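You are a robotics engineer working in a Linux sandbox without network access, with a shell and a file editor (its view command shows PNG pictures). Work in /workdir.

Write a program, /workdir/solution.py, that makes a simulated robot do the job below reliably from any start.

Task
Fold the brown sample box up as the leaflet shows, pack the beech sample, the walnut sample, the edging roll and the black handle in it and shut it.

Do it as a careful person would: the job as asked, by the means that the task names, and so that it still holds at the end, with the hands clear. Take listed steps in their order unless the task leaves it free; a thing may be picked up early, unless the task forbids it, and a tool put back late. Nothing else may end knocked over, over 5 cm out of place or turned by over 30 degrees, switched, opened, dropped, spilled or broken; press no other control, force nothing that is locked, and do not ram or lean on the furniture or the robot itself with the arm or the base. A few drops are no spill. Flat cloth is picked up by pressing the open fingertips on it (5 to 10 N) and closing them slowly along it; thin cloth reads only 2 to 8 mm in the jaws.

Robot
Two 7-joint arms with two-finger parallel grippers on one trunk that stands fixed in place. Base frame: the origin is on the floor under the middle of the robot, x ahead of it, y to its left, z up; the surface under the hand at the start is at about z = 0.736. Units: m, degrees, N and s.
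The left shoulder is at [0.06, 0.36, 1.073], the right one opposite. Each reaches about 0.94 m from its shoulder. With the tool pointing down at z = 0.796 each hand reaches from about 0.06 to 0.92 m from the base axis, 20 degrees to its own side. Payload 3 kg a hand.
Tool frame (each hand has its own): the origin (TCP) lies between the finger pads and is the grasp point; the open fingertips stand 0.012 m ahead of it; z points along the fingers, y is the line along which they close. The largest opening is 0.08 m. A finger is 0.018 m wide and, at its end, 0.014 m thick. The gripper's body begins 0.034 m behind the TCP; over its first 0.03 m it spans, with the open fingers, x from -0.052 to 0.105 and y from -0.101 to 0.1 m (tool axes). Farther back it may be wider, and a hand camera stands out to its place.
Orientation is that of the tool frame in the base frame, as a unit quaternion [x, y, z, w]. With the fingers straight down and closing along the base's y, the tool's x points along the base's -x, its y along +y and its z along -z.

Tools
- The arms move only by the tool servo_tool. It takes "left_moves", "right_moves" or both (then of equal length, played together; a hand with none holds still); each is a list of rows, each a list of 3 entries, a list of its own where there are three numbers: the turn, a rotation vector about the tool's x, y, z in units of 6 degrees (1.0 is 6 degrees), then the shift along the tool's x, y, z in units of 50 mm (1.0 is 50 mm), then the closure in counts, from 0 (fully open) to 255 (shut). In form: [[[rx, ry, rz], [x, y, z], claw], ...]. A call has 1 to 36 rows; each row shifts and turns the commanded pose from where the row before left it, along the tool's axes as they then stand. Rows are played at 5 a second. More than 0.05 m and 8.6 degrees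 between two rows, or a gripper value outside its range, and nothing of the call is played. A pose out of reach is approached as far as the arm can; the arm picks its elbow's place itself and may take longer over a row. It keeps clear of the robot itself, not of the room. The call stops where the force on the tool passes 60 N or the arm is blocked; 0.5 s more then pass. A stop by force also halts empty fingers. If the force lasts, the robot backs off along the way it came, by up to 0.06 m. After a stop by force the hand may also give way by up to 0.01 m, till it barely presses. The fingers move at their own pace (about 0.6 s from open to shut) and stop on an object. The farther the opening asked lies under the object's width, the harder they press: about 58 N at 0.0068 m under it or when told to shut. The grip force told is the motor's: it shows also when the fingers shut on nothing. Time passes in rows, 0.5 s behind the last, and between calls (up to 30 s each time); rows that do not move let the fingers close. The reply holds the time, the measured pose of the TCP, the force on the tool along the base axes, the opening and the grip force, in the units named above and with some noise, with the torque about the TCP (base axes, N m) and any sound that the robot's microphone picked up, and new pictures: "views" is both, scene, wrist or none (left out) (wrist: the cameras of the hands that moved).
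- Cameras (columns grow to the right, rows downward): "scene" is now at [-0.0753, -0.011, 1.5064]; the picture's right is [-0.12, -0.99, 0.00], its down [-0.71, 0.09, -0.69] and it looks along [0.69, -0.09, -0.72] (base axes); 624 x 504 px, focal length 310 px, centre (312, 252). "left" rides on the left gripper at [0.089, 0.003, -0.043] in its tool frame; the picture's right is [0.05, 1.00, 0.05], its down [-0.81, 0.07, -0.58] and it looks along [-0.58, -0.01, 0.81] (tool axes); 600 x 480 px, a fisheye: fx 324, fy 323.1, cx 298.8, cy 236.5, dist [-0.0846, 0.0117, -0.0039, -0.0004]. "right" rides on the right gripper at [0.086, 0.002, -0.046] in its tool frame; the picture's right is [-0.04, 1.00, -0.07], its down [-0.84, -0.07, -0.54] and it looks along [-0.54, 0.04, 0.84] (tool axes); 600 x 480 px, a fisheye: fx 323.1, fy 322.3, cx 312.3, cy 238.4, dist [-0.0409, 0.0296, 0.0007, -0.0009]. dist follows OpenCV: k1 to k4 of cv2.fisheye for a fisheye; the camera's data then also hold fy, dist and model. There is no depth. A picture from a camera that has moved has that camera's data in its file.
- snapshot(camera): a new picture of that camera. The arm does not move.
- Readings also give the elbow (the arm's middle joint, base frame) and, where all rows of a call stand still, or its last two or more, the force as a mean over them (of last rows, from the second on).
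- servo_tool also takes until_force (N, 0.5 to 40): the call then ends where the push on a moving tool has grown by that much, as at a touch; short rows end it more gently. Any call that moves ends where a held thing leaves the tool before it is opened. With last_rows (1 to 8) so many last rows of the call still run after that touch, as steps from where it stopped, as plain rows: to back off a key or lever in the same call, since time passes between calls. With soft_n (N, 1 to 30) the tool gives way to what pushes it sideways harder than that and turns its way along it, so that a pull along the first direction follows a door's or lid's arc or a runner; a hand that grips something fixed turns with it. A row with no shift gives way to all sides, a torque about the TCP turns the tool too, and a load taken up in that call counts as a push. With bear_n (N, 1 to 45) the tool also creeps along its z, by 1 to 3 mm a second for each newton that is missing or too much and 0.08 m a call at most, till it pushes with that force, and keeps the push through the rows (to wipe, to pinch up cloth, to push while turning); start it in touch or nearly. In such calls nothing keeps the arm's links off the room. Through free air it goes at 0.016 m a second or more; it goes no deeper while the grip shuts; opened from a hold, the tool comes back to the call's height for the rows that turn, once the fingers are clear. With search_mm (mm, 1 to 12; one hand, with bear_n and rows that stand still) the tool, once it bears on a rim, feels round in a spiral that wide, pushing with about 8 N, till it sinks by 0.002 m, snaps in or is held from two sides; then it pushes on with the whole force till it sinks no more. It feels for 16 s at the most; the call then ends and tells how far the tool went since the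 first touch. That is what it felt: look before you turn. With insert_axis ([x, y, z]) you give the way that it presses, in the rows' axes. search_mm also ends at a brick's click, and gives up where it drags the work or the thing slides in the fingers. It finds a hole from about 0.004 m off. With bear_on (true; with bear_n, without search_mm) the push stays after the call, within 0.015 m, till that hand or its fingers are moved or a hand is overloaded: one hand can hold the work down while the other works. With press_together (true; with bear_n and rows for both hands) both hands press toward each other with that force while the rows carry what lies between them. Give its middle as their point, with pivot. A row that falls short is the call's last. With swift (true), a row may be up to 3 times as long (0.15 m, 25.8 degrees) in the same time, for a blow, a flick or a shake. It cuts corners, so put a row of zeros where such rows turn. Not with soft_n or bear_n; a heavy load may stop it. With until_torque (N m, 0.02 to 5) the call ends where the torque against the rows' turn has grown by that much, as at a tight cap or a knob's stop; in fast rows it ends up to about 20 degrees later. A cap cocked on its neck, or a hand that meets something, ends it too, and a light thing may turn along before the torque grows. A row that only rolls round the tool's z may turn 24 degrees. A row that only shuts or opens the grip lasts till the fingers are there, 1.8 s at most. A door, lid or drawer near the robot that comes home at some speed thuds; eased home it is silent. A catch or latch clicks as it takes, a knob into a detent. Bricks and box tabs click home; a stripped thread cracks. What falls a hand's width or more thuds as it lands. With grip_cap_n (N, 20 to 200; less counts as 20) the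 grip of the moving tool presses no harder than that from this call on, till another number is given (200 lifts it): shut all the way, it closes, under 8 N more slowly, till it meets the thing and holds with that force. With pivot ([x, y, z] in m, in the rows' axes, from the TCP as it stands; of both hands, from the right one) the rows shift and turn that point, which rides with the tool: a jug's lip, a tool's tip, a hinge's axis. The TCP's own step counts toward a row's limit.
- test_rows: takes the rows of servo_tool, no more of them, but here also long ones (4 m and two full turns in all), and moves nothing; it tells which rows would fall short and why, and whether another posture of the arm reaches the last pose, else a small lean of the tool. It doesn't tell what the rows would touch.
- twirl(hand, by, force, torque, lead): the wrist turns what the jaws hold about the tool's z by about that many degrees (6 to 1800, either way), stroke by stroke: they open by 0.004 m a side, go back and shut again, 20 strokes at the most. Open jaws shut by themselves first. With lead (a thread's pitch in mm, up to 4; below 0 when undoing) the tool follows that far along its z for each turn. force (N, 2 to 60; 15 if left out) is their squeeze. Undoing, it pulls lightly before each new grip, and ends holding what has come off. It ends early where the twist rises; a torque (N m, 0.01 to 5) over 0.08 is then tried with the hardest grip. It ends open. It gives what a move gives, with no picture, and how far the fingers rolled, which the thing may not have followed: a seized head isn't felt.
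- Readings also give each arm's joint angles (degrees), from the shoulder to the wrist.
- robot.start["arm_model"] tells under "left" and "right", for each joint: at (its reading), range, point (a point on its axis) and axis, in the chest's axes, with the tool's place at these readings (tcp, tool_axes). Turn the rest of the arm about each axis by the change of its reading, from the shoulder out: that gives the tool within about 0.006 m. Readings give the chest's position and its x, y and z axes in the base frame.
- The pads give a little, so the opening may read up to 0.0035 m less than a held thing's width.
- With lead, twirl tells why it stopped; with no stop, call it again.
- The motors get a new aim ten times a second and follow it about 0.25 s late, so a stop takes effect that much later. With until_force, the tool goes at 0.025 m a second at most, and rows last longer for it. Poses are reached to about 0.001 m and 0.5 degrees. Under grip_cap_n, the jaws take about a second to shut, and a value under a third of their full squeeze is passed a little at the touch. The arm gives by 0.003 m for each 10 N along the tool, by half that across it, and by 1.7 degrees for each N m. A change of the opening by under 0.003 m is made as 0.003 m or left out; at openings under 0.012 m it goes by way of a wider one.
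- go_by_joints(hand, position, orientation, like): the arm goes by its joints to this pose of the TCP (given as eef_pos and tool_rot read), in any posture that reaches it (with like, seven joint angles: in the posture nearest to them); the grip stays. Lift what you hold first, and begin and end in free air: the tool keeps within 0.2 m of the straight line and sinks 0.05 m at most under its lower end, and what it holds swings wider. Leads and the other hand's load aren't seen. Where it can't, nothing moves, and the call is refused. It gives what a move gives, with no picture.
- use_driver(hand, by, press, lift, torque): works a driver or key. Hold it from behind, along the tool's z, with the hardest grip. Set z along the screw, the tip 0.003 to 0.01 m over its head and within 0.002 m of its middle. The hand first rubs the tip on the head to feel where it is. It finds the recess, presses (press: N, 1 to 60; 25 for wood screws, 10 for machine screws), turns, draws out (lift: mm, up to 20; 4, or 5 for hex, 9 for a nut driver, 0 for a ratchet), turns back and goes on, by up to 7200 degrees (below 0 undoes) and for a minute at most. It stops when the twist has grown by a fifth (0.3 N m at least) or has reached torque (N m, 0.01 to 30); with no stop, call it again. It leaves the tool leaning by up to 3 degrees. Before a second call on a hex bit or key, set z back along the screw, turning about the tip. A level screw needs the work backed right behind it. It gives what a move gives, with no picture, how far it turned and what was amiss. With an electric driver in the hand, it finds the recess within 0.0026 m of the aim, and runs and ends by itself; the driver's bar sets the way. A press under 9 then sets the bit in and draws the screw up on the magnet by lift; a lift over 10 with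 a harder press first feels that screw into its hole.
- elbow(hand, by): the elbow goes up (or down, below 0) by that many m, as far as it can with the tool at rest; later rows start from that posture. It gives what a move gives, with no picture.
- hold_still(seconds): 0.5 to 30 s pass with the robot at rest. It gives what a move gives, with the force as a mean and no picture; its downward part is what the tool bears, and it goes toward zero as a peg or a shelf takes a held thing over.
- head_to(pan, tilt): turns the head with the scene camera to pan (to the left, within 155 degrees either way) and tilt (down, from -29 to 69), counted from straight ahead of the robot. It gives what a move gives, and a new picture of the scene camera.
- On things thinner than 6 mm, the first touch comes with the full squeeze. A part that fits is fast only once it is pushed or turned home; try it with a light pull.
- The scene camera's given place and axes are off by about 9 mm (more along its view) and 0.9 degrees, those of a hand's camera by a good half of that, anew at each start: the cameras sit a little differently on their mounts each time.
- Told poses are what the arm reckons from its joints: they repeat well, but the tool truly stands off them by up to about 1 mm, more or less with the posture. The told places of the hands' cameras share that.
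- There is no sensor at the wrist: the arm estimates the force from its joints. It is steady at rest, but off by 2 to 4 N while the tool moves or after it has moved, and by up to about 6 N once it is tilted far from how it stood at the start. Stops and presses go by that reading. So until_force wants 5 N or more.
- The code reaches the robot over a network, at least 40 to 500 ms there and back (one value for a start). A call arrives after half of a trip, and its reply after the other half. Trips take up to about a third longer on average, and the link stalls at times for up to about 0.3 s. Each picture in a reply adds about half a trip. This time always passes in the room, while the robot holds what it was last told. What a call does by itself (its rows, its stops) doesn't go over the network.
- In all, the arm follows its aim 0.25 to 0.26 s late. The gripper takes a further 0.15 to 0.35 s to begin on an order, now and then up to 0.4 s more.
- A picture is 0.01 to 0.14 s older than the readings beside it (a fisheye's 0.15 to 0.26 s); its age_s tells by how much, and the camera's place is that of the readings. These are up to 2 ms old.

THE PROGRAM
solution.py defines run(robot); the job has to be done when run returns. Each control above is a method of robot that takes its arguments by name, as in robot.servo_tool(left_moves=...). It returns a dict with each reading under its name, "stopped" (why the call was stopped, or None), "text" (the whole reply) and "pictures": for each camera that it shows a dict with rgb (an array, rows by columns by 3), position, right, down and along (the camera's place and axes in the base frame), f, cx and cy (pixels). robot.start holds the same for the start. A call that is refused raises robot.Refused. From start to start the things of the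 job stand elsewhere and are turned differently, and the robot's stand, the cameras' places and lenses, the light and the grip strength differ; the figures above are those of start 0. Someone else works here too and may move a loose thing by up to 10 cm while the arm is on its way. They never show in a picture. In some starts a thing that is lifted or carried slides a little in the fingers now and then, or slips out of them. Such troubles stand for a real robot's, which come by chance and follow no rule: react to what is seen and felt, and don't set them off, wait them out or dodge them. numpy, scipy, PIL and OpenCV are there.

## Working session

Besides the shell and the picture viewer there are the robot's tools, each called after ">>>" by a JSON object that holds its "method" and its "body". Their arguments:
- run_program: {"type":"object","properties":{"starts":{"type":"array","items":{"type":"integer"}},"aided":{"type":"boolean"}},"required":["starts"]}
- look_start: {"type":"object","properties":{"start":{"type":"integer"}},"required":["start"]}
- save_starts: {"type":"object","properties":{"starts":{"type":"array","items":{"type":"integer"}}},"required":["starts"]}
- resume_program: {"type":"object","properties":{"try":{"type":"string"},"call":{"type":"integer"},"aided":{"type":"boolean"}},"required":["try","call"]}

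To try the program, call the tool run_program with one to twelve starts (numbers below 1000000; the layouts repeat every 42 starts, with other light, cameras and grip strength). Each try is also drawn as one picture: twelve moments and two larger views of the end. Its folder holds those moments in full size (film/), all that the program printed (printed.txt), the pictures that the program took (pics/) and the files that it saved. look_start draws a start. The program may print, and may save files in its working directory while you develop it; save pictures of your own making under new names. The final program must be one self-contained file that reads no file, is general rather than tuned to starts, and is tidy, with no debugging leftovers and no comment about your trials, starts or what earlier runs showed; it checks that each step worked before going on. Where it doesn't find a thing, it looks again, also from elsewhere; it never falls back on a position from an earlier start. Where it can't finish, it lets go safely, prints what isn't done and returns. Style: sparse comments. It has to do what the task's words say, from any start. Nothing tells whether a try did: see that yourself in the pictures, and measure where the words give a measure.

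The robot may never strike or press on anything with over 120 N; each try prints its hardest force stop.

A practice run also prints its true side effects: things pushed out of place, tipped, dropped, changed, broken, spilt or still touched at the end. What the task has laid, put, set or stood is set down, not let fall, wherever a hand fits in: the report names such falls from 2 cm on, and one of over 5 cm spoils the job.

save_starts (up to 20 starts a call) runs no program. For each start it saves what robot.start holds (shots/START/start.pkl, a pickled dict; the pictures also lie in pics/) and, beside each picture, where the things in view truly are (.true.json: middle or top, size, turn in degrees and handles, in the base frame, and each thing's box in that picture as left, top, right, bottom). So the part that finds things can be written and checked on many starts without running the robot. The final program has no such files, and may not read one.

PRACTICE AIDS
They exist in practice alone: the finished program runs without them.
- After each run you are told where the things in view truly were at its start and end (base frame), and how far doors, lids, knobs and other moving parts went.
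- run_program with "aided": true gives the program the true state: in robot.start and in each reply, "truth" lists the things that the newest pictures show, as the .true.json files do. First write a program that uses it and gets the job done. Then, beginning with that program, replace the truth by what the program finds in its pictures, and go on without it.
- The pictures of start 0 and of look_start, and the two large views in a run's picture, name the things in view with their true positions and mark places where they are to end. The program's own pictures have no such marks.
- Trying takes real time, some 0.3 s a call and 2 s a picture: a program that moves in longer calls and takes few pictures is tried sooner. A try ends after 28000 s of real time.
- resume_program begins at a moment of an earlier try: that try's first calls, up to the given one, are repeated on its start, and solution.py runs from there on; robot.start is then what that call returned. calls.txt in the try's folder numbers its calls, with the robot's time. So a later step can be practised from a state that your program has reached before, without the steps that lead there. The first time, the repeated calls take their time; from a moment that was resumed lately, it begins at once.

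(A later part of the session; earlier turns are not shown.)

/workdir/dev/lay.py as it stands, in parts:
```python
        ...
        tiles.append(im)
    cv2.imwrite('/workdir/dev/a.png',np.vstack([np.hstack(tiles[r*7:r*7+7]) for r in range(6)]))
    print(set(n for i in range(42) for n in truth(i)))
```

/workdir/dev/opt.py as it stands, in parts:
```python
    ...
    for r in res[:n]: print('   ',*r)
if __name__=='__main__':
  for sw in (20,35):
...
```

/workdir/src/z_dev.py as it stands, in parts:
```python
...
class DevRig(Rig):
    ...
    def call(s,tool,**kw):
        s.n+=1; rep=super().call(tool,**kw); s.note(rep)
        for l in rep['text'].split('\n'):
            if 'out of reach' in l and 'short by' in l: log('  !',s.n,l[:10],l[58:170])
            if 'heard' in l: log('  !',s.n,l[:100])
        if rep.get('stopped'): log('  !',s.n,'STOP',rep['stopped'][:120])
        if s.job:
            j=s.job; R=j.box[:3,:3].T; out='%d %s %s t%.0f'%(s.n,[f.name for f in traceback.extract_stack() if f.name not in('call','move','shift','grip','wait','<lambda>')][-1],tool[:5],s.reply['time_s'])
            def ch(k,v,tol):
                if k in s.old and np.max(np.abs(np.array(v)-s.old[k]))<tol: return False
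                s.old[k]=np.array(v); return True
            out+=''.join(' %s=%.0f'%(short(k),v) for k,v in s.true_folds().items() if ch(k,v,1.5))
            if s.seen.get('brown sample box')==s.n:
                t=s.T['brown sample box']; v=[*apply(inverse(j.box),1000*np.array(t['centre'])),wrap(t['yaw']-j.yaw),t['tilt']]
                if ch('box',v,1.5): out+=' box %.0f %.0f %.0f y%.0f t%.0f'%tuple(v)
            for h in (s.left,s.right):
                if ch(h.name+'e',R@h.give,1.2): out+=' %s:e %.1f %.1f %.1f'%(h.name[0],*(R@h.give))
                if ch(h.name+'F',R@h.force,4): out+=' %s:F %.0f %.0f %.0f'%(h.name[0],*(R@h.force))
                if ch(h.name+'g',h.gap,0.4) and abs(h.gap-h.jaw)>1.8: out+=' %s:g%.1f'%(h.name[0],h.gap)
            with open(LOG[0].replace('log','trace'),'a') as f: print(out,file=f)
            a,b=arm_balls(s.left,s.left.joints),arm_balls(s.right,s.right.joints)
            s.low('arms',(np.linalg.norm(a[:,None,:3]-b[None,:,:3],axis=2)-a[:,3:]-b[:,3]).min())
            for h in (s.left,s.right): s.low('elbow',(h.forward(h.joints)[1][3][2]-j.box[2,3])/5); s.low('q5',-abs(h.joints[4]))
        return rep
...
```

>>> {"method": "run_program", "body": {"starts": [0,3,5,11], "aided": true}}

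```text
start 0: the program ran to its end; ended at 758 s after 408 calls; force stops 0; side effects: none; picture: runs/052_start0/film.png
truly, at the start (base frame, m): brown sample box middle [0.551, 0.012, 0.737], turned 82.0 degrees; beech sample middle [0.739, -0.143, 0.745], turned -3.0 degrees; brown sample box inside top [0.549, 0.012, 0.738], turned 82.0 degrees; walnut sample middle [0.663, -0.218, 0.745], turned 61.0 degrees; edging roll middle [0.682, -0.309, 0.746], turned -154.0 degrees; black handle middle [0.889, -0.161, 0.742], turned 94.0 degrees; brown sample box right side middle [0.566, 0.122, 0.737], turned to 0.0 degrees (shut 90.0, open 0.0); brown sample box right front ear middle [0.672, 0.108, 0.737], turned to -0.0 degrees (shut 90.0, open 0.0); brown sample box right back ear middle [0.461, 0.136, 0.737], turned to 0.0 degrees (shut 90.0, open 0.0); brown sample box front wall middle [0.656, -0.002, 0.737], turned to -0.0 degrees (shut 90.0, open 0.0); brown sample box wall top middle [0.684, -0.006, 0.737], turned to -0.0 degrees (shut 90.0, open 0.0); brown sample box back wall middle [0.445, 0.026, 0.737], turned to -0.0 degrees (shut 90.0, open 0.0); brown sample box inner wall middle [0.711, -0.01, 0.737], turned to 0.0 degrees (shut 90.0, open 0.0); brown sample box left side middle [0.536, -0.098, 0.737], turned to 0.0 degrees (shut 90.0, open 0.0); brown sample box left front ear middle [0.643, -0.112, 0.737], turned to -0.0 degrees (shut 90.0, open 0.0); brown sample box right lid wing middle [0.356, 0.14, 0.737], turned to 0.0 degrees (shut 90.0, open 0.0)
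truly, at the end (base frame, m): brown sample box middle [0.546, 0.064, 0.737], turned 10.0 degrees; aerial coupler middle [0.466, -0.59, 0.754], turned -96.0 degrees; large grommet cover middle [0.534, -0.609, 0.753], turned -96.0 degrees; large grommet middle [0.619, -0.618, 0.75], turned -96.0 degrees
truly, parts that move: brown sample box right side turns from 90 (shut) to 0 (open) degrees: 0 at the start, 0 to 155.7 on the way, 90 at the end; brown sample box right front ear turns from 90 (shut) to 0 (open) degrees: -0 at the start, -61.9 to 148.4 on the way, 89.6 at the end; brown sample box right back ear turns from 90 (shut) to 0 (open) degrees: 0 at the start, -61.8 to 155.3 on the way, 89.4 at the end; brown sample box front wall turns from 90 (shut) to 0 (open) degrees: -0 at the start, -1.6 to 90.8 on the way, 89.4 at the end; brown sample box wall top turns from 90 (shut) to 0 (open) degrees: -0 at the start, -0.9 to 98.2 on the way, 89.4 at the end; brown sample box back wall turns from 90 (shut) to 0 (open) degrees: -0 at the start, -1.8 to 90.5 on the way, 87.4 at the end; brown sample box inner wall turns from 90 (shut) to 0 (open) degrees: 0 at the start, -0.5 to 111.3 on the way, 89.7 at the end; brown sample box left side turns from 90 (shut) to 0 (open) degrees: 0 at the start, 0 to 155.7 on the way, 90.2 at the end

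start 3: the program ran to its end; ended at 744 s after 407 calls; force stops 0; side effects: none; picture: runs/052_start3/film.png
truly, at the start (base frame, m): brown sample box middle [0.546, 0.1, 0.745], turned -14.0 degrees; beech sample middle [0.645, -0.274, 0.754], turned 6.0 degrees; brown sample box inside top [0.546, 0.102, 0.747], turned -14.0 degrees; walnut sample middle [0.691, -0.333, 0.754], turned -50.0 degrees; edging roll middle [0.67, -0.15, 0.753], turned -92.0 degrees; black handle middle [0.822, -0.26, 0.75], turned -165.0 degrees; brown sample box back wall middle [0.571, 0.203, 0.745], turned to -0.0 degrees (shut 90.0, open 0.0); brown sample box right back ear middle [0.679, 0.176, 0.745], turned to 0.0 degrees (shut 90.0, open 0.0); brown sample box right side middle [0.654, 0.074, 0.745], turned to 0.0 degrees (shut 90.0, open 0.0); brown sample box lid middle [0.595, 0.301, 0.745], turned to 0.0 degrees (shut 90.0, open 0.0); brown sample box left back ear middle [0.463, 0.229, 0.745], turned to 0.0 degrees (shut 90.0, open 0.0); brown sample box right lid wing middle [0.694, 0.28, 0.745], turned to 0.0 degrees (shut 90.0, open 0.0); brown sample box left side middle [0.438, 0.127, 0.745], turned to 0.0 degrees (shut 90.0, open 0.0); brown sample box left lid wing middle [0.498, 0.329, 0.745], turned to 0.0 degrees (shut 90.0, open 0.0); brown sample box front wall middle [0.521, -0.003, 0.745], turned to -0.0 degrees (shut 90.0, open 0.0); brown sample box right front ear middle [0.628, -0.031, 0.745], turned to -0.0 degrees (shut 90.0, open 0.0)
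truly, at the end (base frame, m): brown sample box middle [0.551, 0.042, 0.745], turned 9.0 degrees; beech sample middle [0.531, 0.082, 0.757], turned 13.0 degrees; brown sample box inside top [0.551, 0.044, 0.747], turned 9.0 degrees; walnut sample middle [0.566, 0.021, 0.757], turned 24.0 degrees; edging roll middle [0.6, 0.077, 0.756], turned -134.0 degrees; black handle middle [0.509, 0.022, 0.753], turned 106.0 degrees; aerial coupler middle [0.546, -0.586, 0.763], turned -87.0 degrees; large grommet cover middle [0.617, -0.595, 0.762], turned -87.0 degrees; large grommet middle [0.701, -0.59, 0.759], turned -87.0 degrees; brown sample box lid middle [0.535, 0.146, 0.858], turned to 48.4 degrees (shut 90.0, open 0.0)
truly, parts that move: brown sample box back wall turns from 90 (shut) to 0 (open) degrees: -0 at the start, -1.9 to 90.5 on the way, 85.4 at the end; brown sample box right back ear turns from 90 (shut) to 0 (open) degrees: 0 at the start, -53.6 to 152.9 on the way, 89.7 at the end; brown sample box right side turns from 90 (shut) to 0 (open) degrees: 0 at the start, 0 to 153.2 on the way, 90.6 at the end; brown sample box lid turns from 90 (shut) to 0 (open) degrees: 0 at the start, -0.7 to 85 on the way, 48.4 at the end; brown sample box left back ear turns from 90 (shut) to 0 (open) degrees: 0 at the start, -54.3 to 150.3 on the way, 89.3 at the end; brown sample box right lid wing turns from 90 (shut) to 0 (open) degrees: 0 at the start, 0 to 154 on the way, 91 at the end; brown sample box left side turns from 90 (shut) to 0 (open) degrees: 0 at the start, 0 to 153.4 on the way, 89.4 at the end; brown sample box left lid wing turns from 90 (shut) to 0 (open) degrees: 0 at the start, 0 to 159.1 on the way, 91.8 at the end

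start 5: the program ran to its end; ended at 47 s after 27 calls; force stops 0; side effects: none; picture: runs/052_start5/film.png
truly, at the start (base frame, m): brown sample box middle [0.589, 0.085, 0.745], turned 146.0 degrees; beech sample middle [0.687, -0.238, 0.753], turned 99.0 degrees; brown sample box inside top [0.589, 0.084, 0.747], turned 146.0 degrees; walnut sample middle [0.804, -0.152, 0.753], turned -75.0 degrees; edging roll middle [0.631, -0.322, 0.754], turned -63.0 degrees; black handle middle [0.743, -0.37, 0.75], turned 132.0 degrees; aerial coupler middle [0.522, -0.567, 0.762], turned -95.0 degrees; brown sample box right back ear middle [0.438, 0.06, 0.745], turned to 0.0 degrees (shut 90.0, open 0.0); brown sample box right lid wing middle [0.387, -0.032, 0.745], turned to 0.0 degrees (shut 90.0, open 0.0); large grommet cover middle [0.591, -0.585, 0.761], turned -95.0 degrees; brown sample box back wall middle [0.529, -0.003, 0.745], turned to -0.0 degrees (shut 90.0, open 0.0); brown sample box right side middle [0.498, 0.148, 0.745], turned to 0.0 degrees (shut 90.0, open 0.0); brown sample box lid middle [0.472, -0.086, 0.745], turned to 0.0 degrees (shut 90.0, open 0.0); large grommet middle [0.675, -0.592, 0.758], turned -95.0 degrees; brown sample box lid flap middle [0.418, -0.166, 0.745], turned to 0.0 degrees (shut 90.0, open 0.0); brown sample box left back ear middle [0.621, -0.065, 0.745], turned to 0.0 degrees (shut 90.0, open 0.0)
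truly, at the end (base frame, m): brown sample box middle [0.589, 0.085, 0.745], turned 146.0 degrees; beech sample middle [0.687, -0.238, 0.753], turned 99.0 degrees; brown sample box inside top [0.588, 0.084, 0.747], turned 146.0 degrees; walnut sample middle [0.804, -0.152, 0.753], turned -75.0 degrees; edging roll middle [0.631, -0.322, 0.754], turned -63.0 degrees; black handle middle [0.743, -0.37, 0.75], turned 132.0 degrees; brown sample box left side middle [0.681, 0.022, 0.745], turned to 0.0 degrees (shut 90.0, open 0.0); brown sample box left back ear middle [0.621, -0.065, 0.745], turned to 0.0 degrees (shut 90.0, open 0.0); brown sample box back wall middle [0.529, -0.003, 0.745], turned to -0.0 degrees (shut 90.0, open 0.0); brown sample box left lid wing middle [0.553, -0.146, 0.745], turned to 0.0 degrees (shut 90.0, open 0.0); brown sample box left front ear middle [0.742, 0.111, 0.745], turned to 0.0 degrees (shut 90.0, open 0.0); brown sample box lid middle [0.472, -0.086, 0.745], turned to 0.0 degrees (shut 90.0, open 0.0); brown sample box front wall middle [0.649, 0.173, 0.745], turned to 0.0 degrees (shut 90.0, open 0.0); brown sample box right side middle [0.497, 0.148, 0.745], turned to 0.0 degrees (shut 90.0, open 0.0); brown sample box right back ear middle [0.438, 0.061, 0.745], turned to 0.0 degrees (shut 90.0, open 0.0); brown sample box wall top middle [0.665, 0.196, 0.745], turned to -0.0 degrees (shut 90.0, open 0.0)
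truly, parts that move: brown sample box right back ear turns from 90 (shut) to 0 (open) degrees: 0 at the start, 0 to 0 on the way, 0 at the end; brown sample box right lid wing turns from 90 (shut) to 0 (open) degrees: 0 at the start, 0 to 0 on the way, 0 at the end; brown sample box back wall turns from 90 (shut) to 0 (open) degrees: -0 at the start, -0 to -0 on the way, -0 at the end; brown sample box right side turns from 90 (shut) to 0 (open) degrees: 0 at the start, 0 to 0 on the way, 0 at the end; brown sample box lid turns from 90 (shut) to 0 (open) degrees: 0 at the start, 0 to 0 on the way, 0 at the end; brown sample box lid flap turns from 90 (shut) to 0 (open) degrees: 0 at the start, 0 to 0 on the way, 0 at the end; brown sample box left back ear turns from 90 (shut) to 0 (open) degrees: 0 at the start, 0 to 0 on the way, 0 at the end; brown sample box right front ear turns from 90 (shut) to 0 (open) degrees: -0 at the start, -0 to -0 on the way, 0 at the end

start 11: the program ran to its end; ended at 51 s after 26 calls; force stops 0; side effects: none; picture: runs/052_start11/film.png
truly, at the start (base frame, m): brown sample box middle [0.554, 0.129, 0.743], turned 43.0 degrees; beech sample middle [0.719, -0.056, 0.751], turned 120.0 degrees; brown sample box inside top [0.553, 0.131, 0.745], turned 43.0 degrees; walnut sample middle [0.72, -0.28, 0.751], turned 1.0 degrees; edging roll middle [0.508, -0.219, 0.751], turned -124.0 degrees; black handle middle [0.536, -0.102, 0.748], turned 155.0 degrees; brown sample box back wall middle [0.482, 0.207, 0.743], turned to -0.0 degrees (shut 90.0, open 0.0); brown sample box left side middle [0.473, 0.054, 0.743], turned to 0.0 degrees (shut 90.0, open 0.0); brown sample box left back ear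 middle [0.401, 0.131, 0.743], turned to 0.0 degrees (shut 90.0, open 0.0); brown sample box right side middle [0.636, 0.205, 0.743], turned to 0.0 degrees (shut 90.0, open 0.0); brown sample box right back ear middle [0.563, 0.282, 0.743], turned to 0.0 degrees (shut 90.0, open 0.0); brown sample box front wall middle [0.627, 0.052, 0.743], turned to -0.0 degrees (shut 90.0, open 0.0); brown sample box lid middle [0.413, 0.281, 0.743], turned to 0.0 degrees (shut 90.0, open 0.0); brown sample box left front ear middle [0.546, -0.025, 0.743], turned to -0.0 degrees (shut 90.0, open 0.0); brown sample box left lid wing middle [0.337, 0.215, 0.743], turned to 0.0 degrees (shut 90.0, open 0.0); brown sample box wall top middle [0.646, 0.031, 0.743], turned to -0.0 degrees (shut 90.0, open 0.0)
truly, at the end (base frame, m): brown sample box middle [0.554, 0.129, 0.744], turned 43.0 degrees; beech sample middle [0.719, -0.056, 0.751], turned 120.0 degrees; brown sample box inside top [0.553, 0.131, 0.745], turned 43.0 degrees; walnut sample middle [0.72, -0.28, 0.751], turned 1.0 degrees; edging roll middle [0.508, -0.219, 0.751], turned -124.0 degrees; black handle middle [0.536, -0.102, 0.748], turned 155.0 degrees; brown sample box wall top middle [0.646, 0.031, 0.744], turned to -0.0 degrees (shut 90.0, open 0.0); brown sample box inner wall middle [0.664, 0.011, 0.744], turned to -0.0 degrees (shut 90.0, open 0.0); brown sample box front wall middle [0.627, 0.052, 0.744], turned to 0.0 degrees (shut 90.0, open 0.0); brown sample box left front ear middle [0.546, -0.025, 0.744], turned to 0.0 degrees (shut 90.0, open 0.0); brown sample box right front ear middle [0.709, 0.126, 0.744], turned to 0.0 degrees (shut 90.0, open 0.0); brown sample box left side middle [0.473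, 0.054, 0.744], turned to 0.0 degrees (shut 90.0, open 0.0); brown sample box right side middle [0.636, 0.205, 0.744], turned to 0.0 degrees (shut 90.0, open 0.0); brown sample box back wall middle [0.482, 0.207, 0.744], turned to -0.0 degrees (shut 90.0, open 0.0); brown sample box left back ear middle [0.401, 0.131, 0.744], turned to 0.0 degrees (shut 90.0, open 0.0); brown sample box right lid wing middle [0.485, 0.352, 0.743], turned to 0.0 degrees (shut 90.0, open 0.0)
truly, parts that move: brown sample box back wall turns from 90 (shut) to 0 (open) degrees: -0 at the start, -0 to -0 on the way, -0 at the end; brown sample box left side turns from 90 (shut) to 0 (open) degrees: 0 at the start, 0 to 0 on the way, 0 at the end; brown sample box left back ear turns from 90 (shut) to 0 (open) degrees: 0 at the start, 0 to 0 on the way, 0 at the end; brown sample box right side turns from 90 (shut) to 0 (open) degrees: 0 at the start, 0 to 0 on the way, 0 at the end; brown sample box right back ear turns from 90 (shut) to 0 (open) degrees: 0 at the start, 0 to 0 on the way, 0 at the end; brown sample box front wall turns from 90 (shut) to 0 (open) degrees: -0 at the start, -0 to -0 on the way, 0 at the end; brown sample box lid turns from 90 (shut) to 0 (open) degrees: 0 at the start, 0 to 0 on the way, 0 at the end; brown sample box left front ear turns from 90 (shut) to 0 (open) degrees: -0 at the start, -0 to -0 on the way, 0 at the end
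```

```bash
cd /workdir; dev/p 4
```

```text
== /workdir/runs/052_start0
   5 box moved [551.  12.] 82.0
  z 0.7
0 ing the things c25 t44
1 making room c40 t73 body(18, 34) stand(11, 29) q5(-116, 34)
   50 box moved [-25.   -2.3] 2.5
   58 box moved [-9.5  0.8] 0.5
2 cing the blank c59 t99 body(19, 45)
3 ding the sides c118 t214 side-=92 side-=90 side+=92 body(13, 80)
4 lding the ears c173 t330 side+=92 side-=91 side-=84 ear--=88 side+=84 ear++=92 side+=84 side-=90 side-=85 ear-+=90 side+=85 ear+-=87
  ! 201 heard: click, click
5 the front wall c211 t391 side+=85 ear++=92 ear+-=87 side-=90 ear-+=90 ear--=88 side+=-999 grips(8, 196)
6  the lid wings c271 t506 wing-=93 wing-=93 wing+=93 body(11, 224) arms(33, 264) q5(-106, 265)
7 g the lid flap c304 t566 wing+=93 wing-=93 flap=59
8  the back wall c321 t605 back=41
9 e beech sample c335 t625 back=41
10  walnut sample c349 t646 back=41
11 he edging roll c363 t671 back=41
12 e black handle c379 t699 back=41
   392 box moved [-0.6 -5.8] -0.0
13 utting the box c408 t756 lid=62 flap=59 lid=92 body(15, 386)
real 958
== /workdir/runs/052_start3
   5 box moved [545.9 100. ] -13.8
  z 0.3
0 ing the things c24 t40
1 making room c39 t66
   49 box moved [ 0.1 -4.1] -0.3
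2 cing the blank c50 t81 body(19, 45)
3 ding the sides c115 t213 side-=90 side-=90 side+=90 body(12, 55)
4 lding the ears c171 t331 side+=90 side-=90 side-=84 ear--=86 side+=84 ear++=90 side+=84 side-=90 side-=84 ear-+=89 side+=84 ear+-=86
  ! 198 heard: click, click
5 the front wall c208 t390 side+=84 ear++=90 ear+-=86 side-=90 ear-+=89 ear--=86 side+=-999 grips(7, 193)
6  the lid wings c269 t504 wing-=94 wing-=94 wing+=91 body(9, 222)
7 g the lid flap c303 t565 wing+=91 wing-=94 flap=58
8  the back wall c320 t601 back=42
9 e beech sample c334 t622 back=42
10  walnut sample c350 t646 back=42
11 he edging roll c364 t666 back=42
12 e black handle c378 t688 back=41
   391 box moved [  0.2 -13.5] -0.5
   405 box moved [ -0.  -13.9] -0.2
13 utting the box c407 t743 lid=59 flap=58 lid=-999 body(15, 385)
real 979
== /workdir/runs/052_start5
   5 box moved [589.  85.] 146.0
  z -0.1
0 ing the things c25 t46
FAILED Traceback (most recent call last):
  File "solution.py", line 1005, in run
    try: step()
         ~~~~^^
  File "solution.py", line 992, in survey
    s.items={n:true_item(s.rig.T[n],s.box[2,3]) for n in SLOTS}; s.stand=true_stand(s.rig.T['leaflet'],z)
                                                                                    ~~~~~~~^^^^^^^^^^^
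KeyError: 'leaflet'

real 40
== /workdir/runs/052_start11
   5 box moved [554.3 129.2] 42.9
  z -0.5
0 ing the things c24 t48
FAILED Traceback (most recent call last):
  File "solution.py", line 1005, in run
    try: step()
         ~~~~^^
  File "solution.py", line 992, in survey
    s.items={n:true_item(s.rig.T[n],s.box[2,3]) for n in SLOTS}; s.stand=true_stand(s.rig.T['leaflet'],z)
                                                                                    ~~~~~~~^^^^^^^^^^^
KeyError: 'leaflet'

real 43
```

```bash
cd /workdir; cat > dev/lk.py <<'E'
import sys,glob,pickle,cv2,numpy as np,os
def load(f):
    d=pickle.load(open(f,'rb')); d['pic']['rgb']=cv2.imdecode(d['pic']['rgb'],1); d['n']=int(os.path.basename(f)[:3]); d['run']=f.split('/')[-3]; return d
def looks(run): return [load(f) for f in sorted(glob.glob(f'/workdir/runs/{run}/looks/*.pkl'))]
def sheet(ims,cols,size,name='/workdir/dev/a.png'):
    w,h=size; W=np.zeros((-(-len(ims)//cols)*h,cols*w,3),np.uint8)
    for i,(im,t) in enumerate(ims):
        im=cv2.resize(np.ascontiguousarray(im),size,interpolation=cv2.INTER_AREA if im.shape[1]>w else cv2.INTER_CUBIC); cv2.putText(im,t,(3,12),0,0.42,(255,255,0)); W[i//cols*h:i//cols*h+h,i%cols*w:i%cols*w+w]=im
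    cv2.imwrite(name,W[...,::-1])
if __name__=='__main__':
    L=looks(sys.argv[1]); a,b=int(sys.argv[2]),int(sys.argv[3]); c=int(sys.argv[4])
    sheet([(d['pic']['rgb'][::-1,::-1] if d['hand'] else d['pic']['rgb'],'%d %s %s'%(d['n'],d['hand'],d['kind'])) for d in L if a<=d['n']<=b],c,(1560//c,1248//c))
E
python3 dev/lk.py 052_start0 0 215 5
```

```text
(no output)
```

View /workdir/dev/a.png

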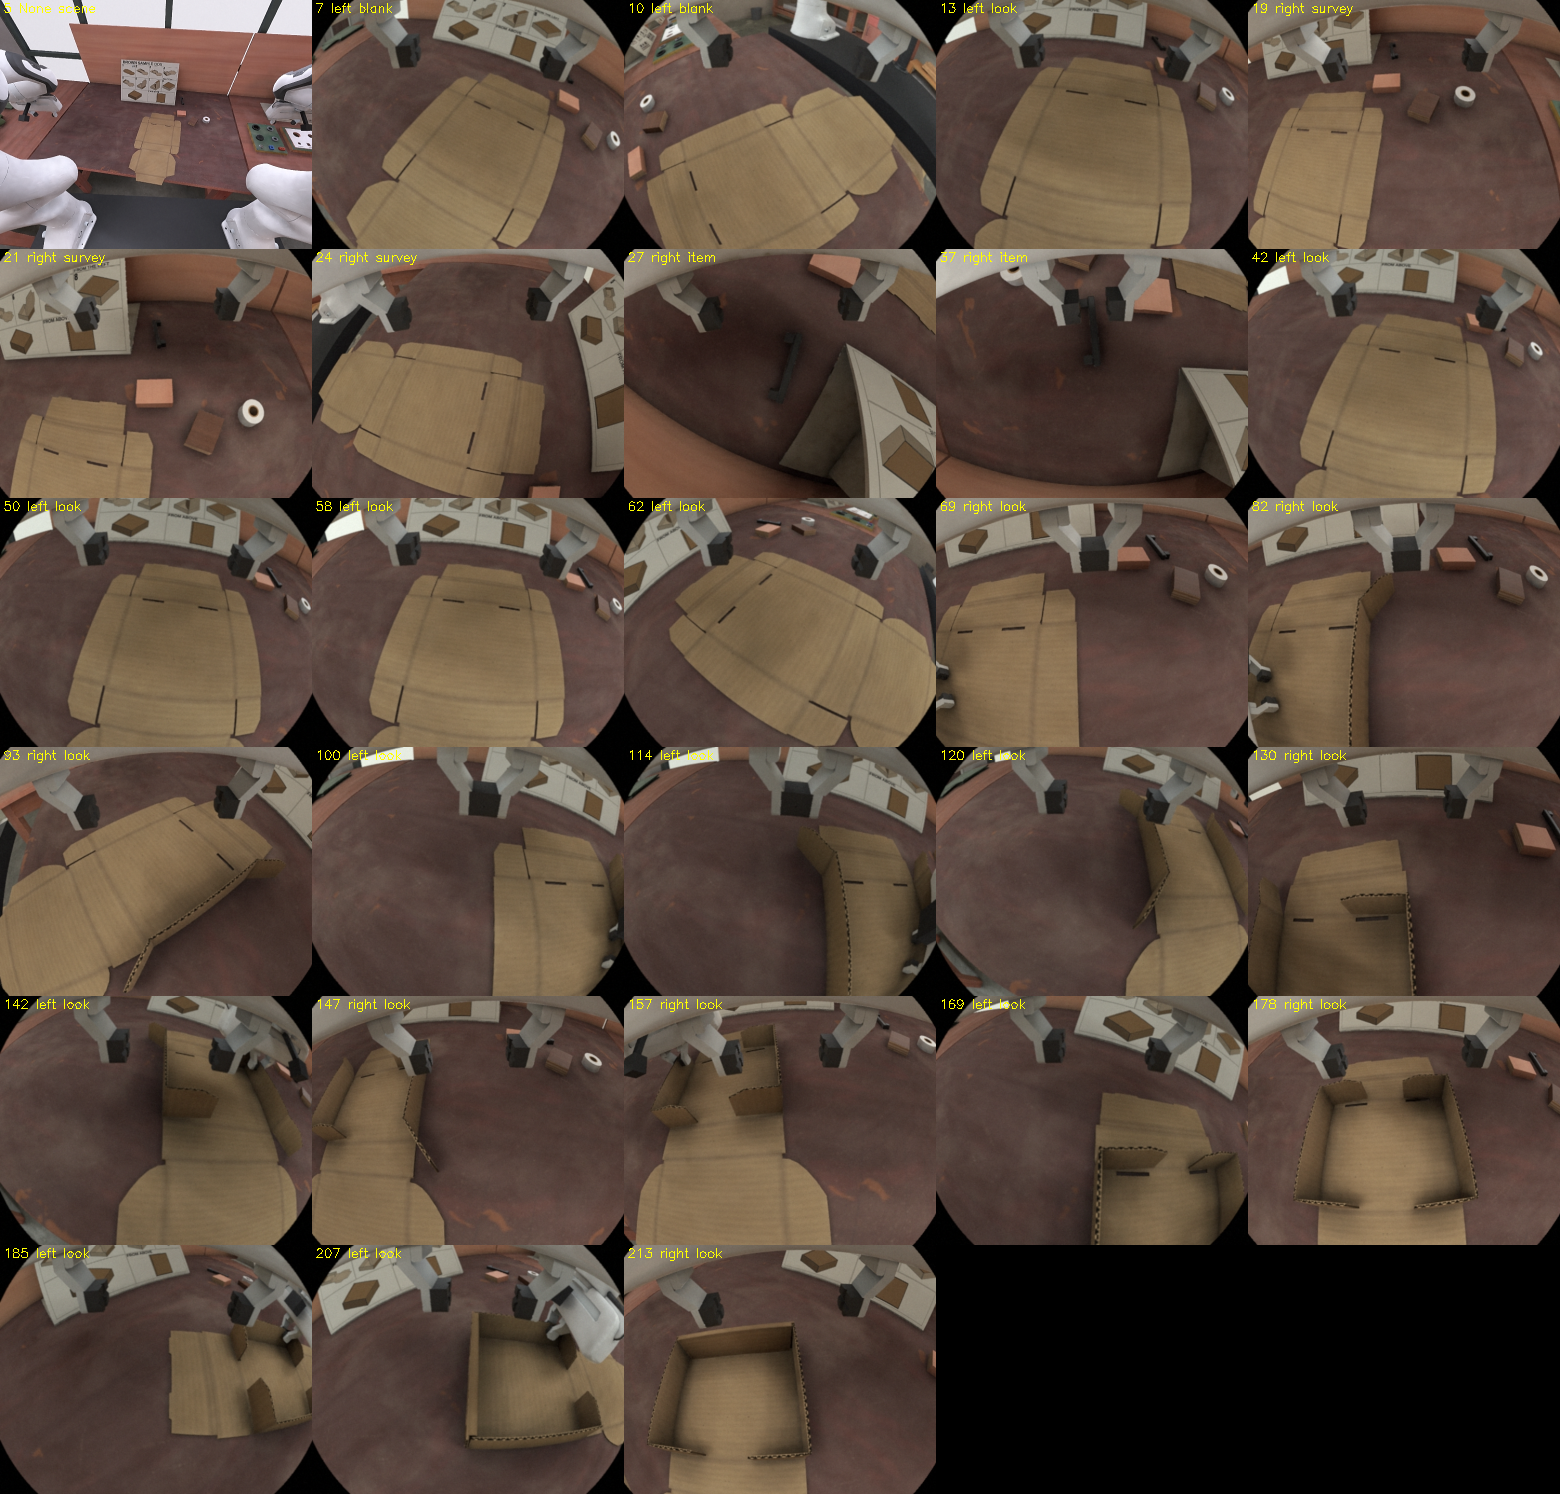

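```bash
cd /workdir; python3 dev/lk.py 052_start3 208 500 5
```

```text
(no output)
```

View /workdir/dev/a.png

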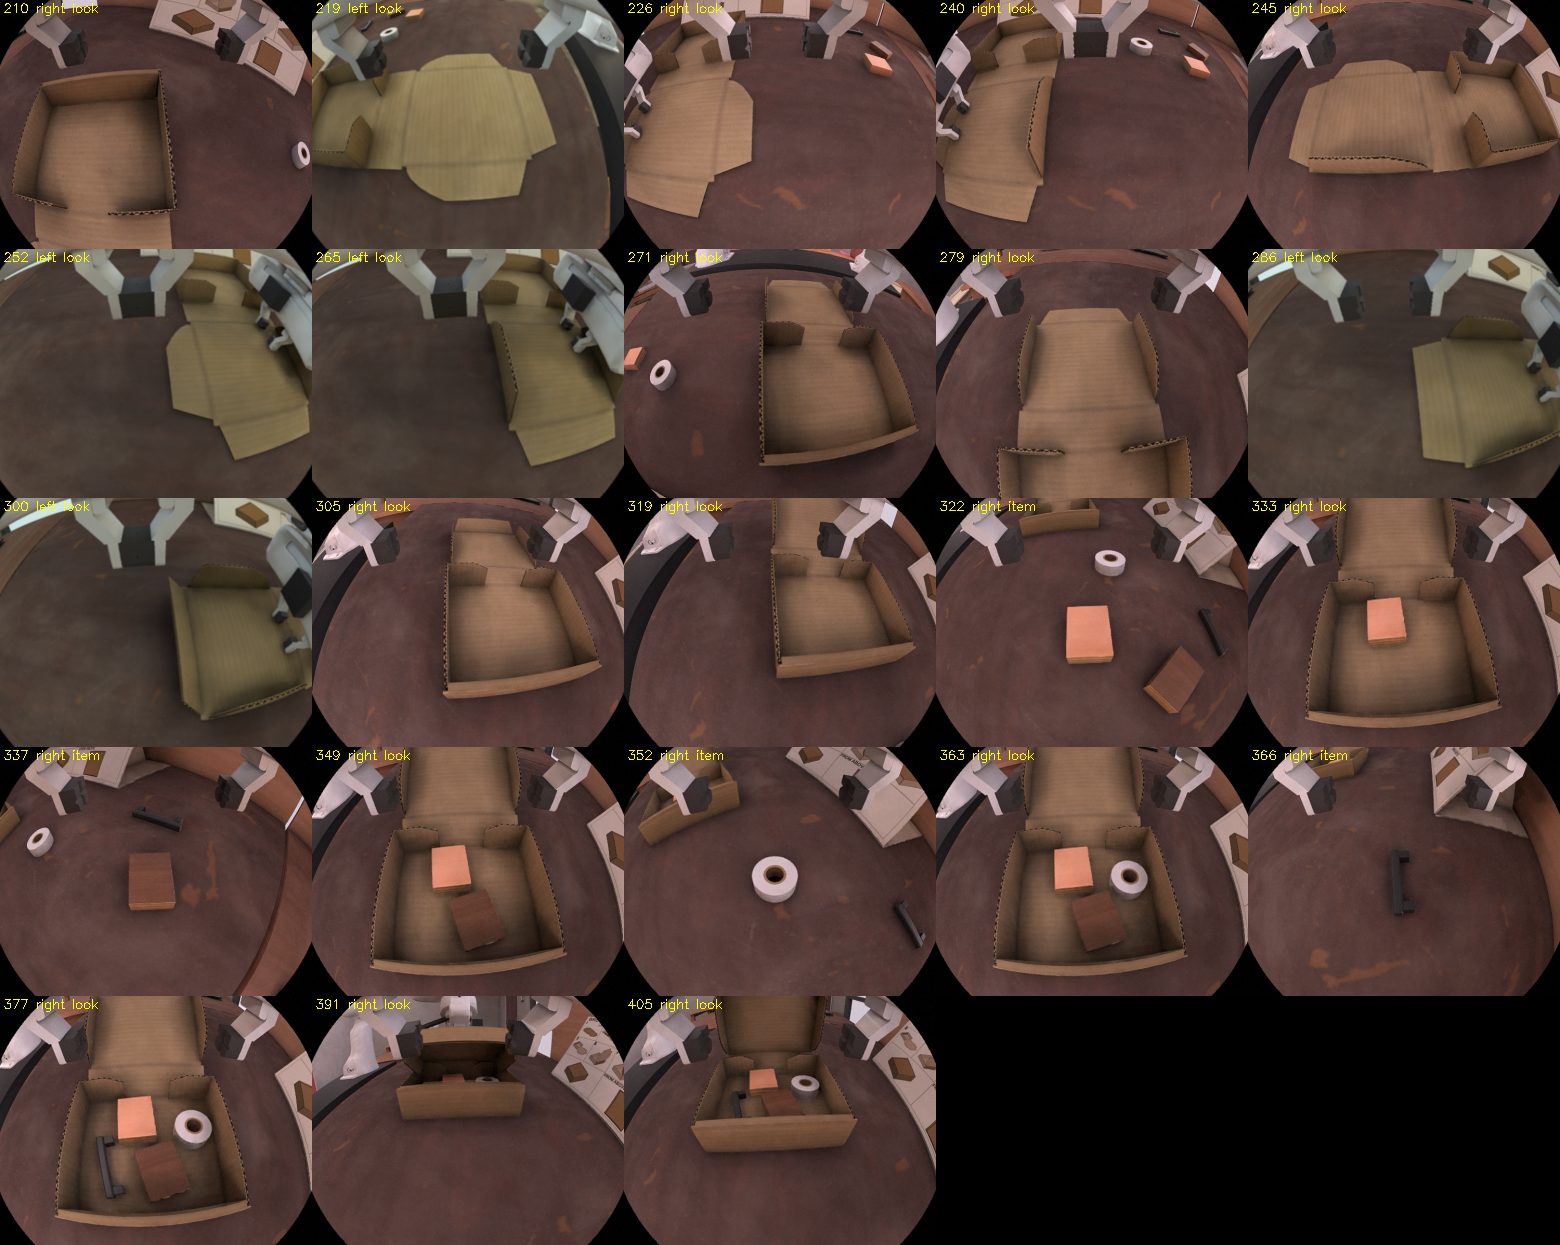

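```bash
cd /workdir; cat > /tmp/z.py <<'E'
import sys; sys.path.insert(0,'/workdir/dev'); sys.path.insert(0,'/workdir')
from lk import *
A={d['n']:d for d in looks('052_start0')}; B={d['n']:d for d in looks('052_start3')}
f=lambda d,x,y:np.clip(d['pic']['rgb'][::-1,::-1][y:y+160,x:x+200]*1.5,0,255).astype(np.uint8)
sheet([(f(A[62],60,200),'62'),(f(A[62],330,300),'62'),(f(A[185],300,240),'185'),(f(A[178],330,280),'178'),(f(B[333],100,300),'333'),(f(B[265],300,150),'265')],3,(500,400))
E
python3 /tmp/z.py
```

```text
(no output)
```

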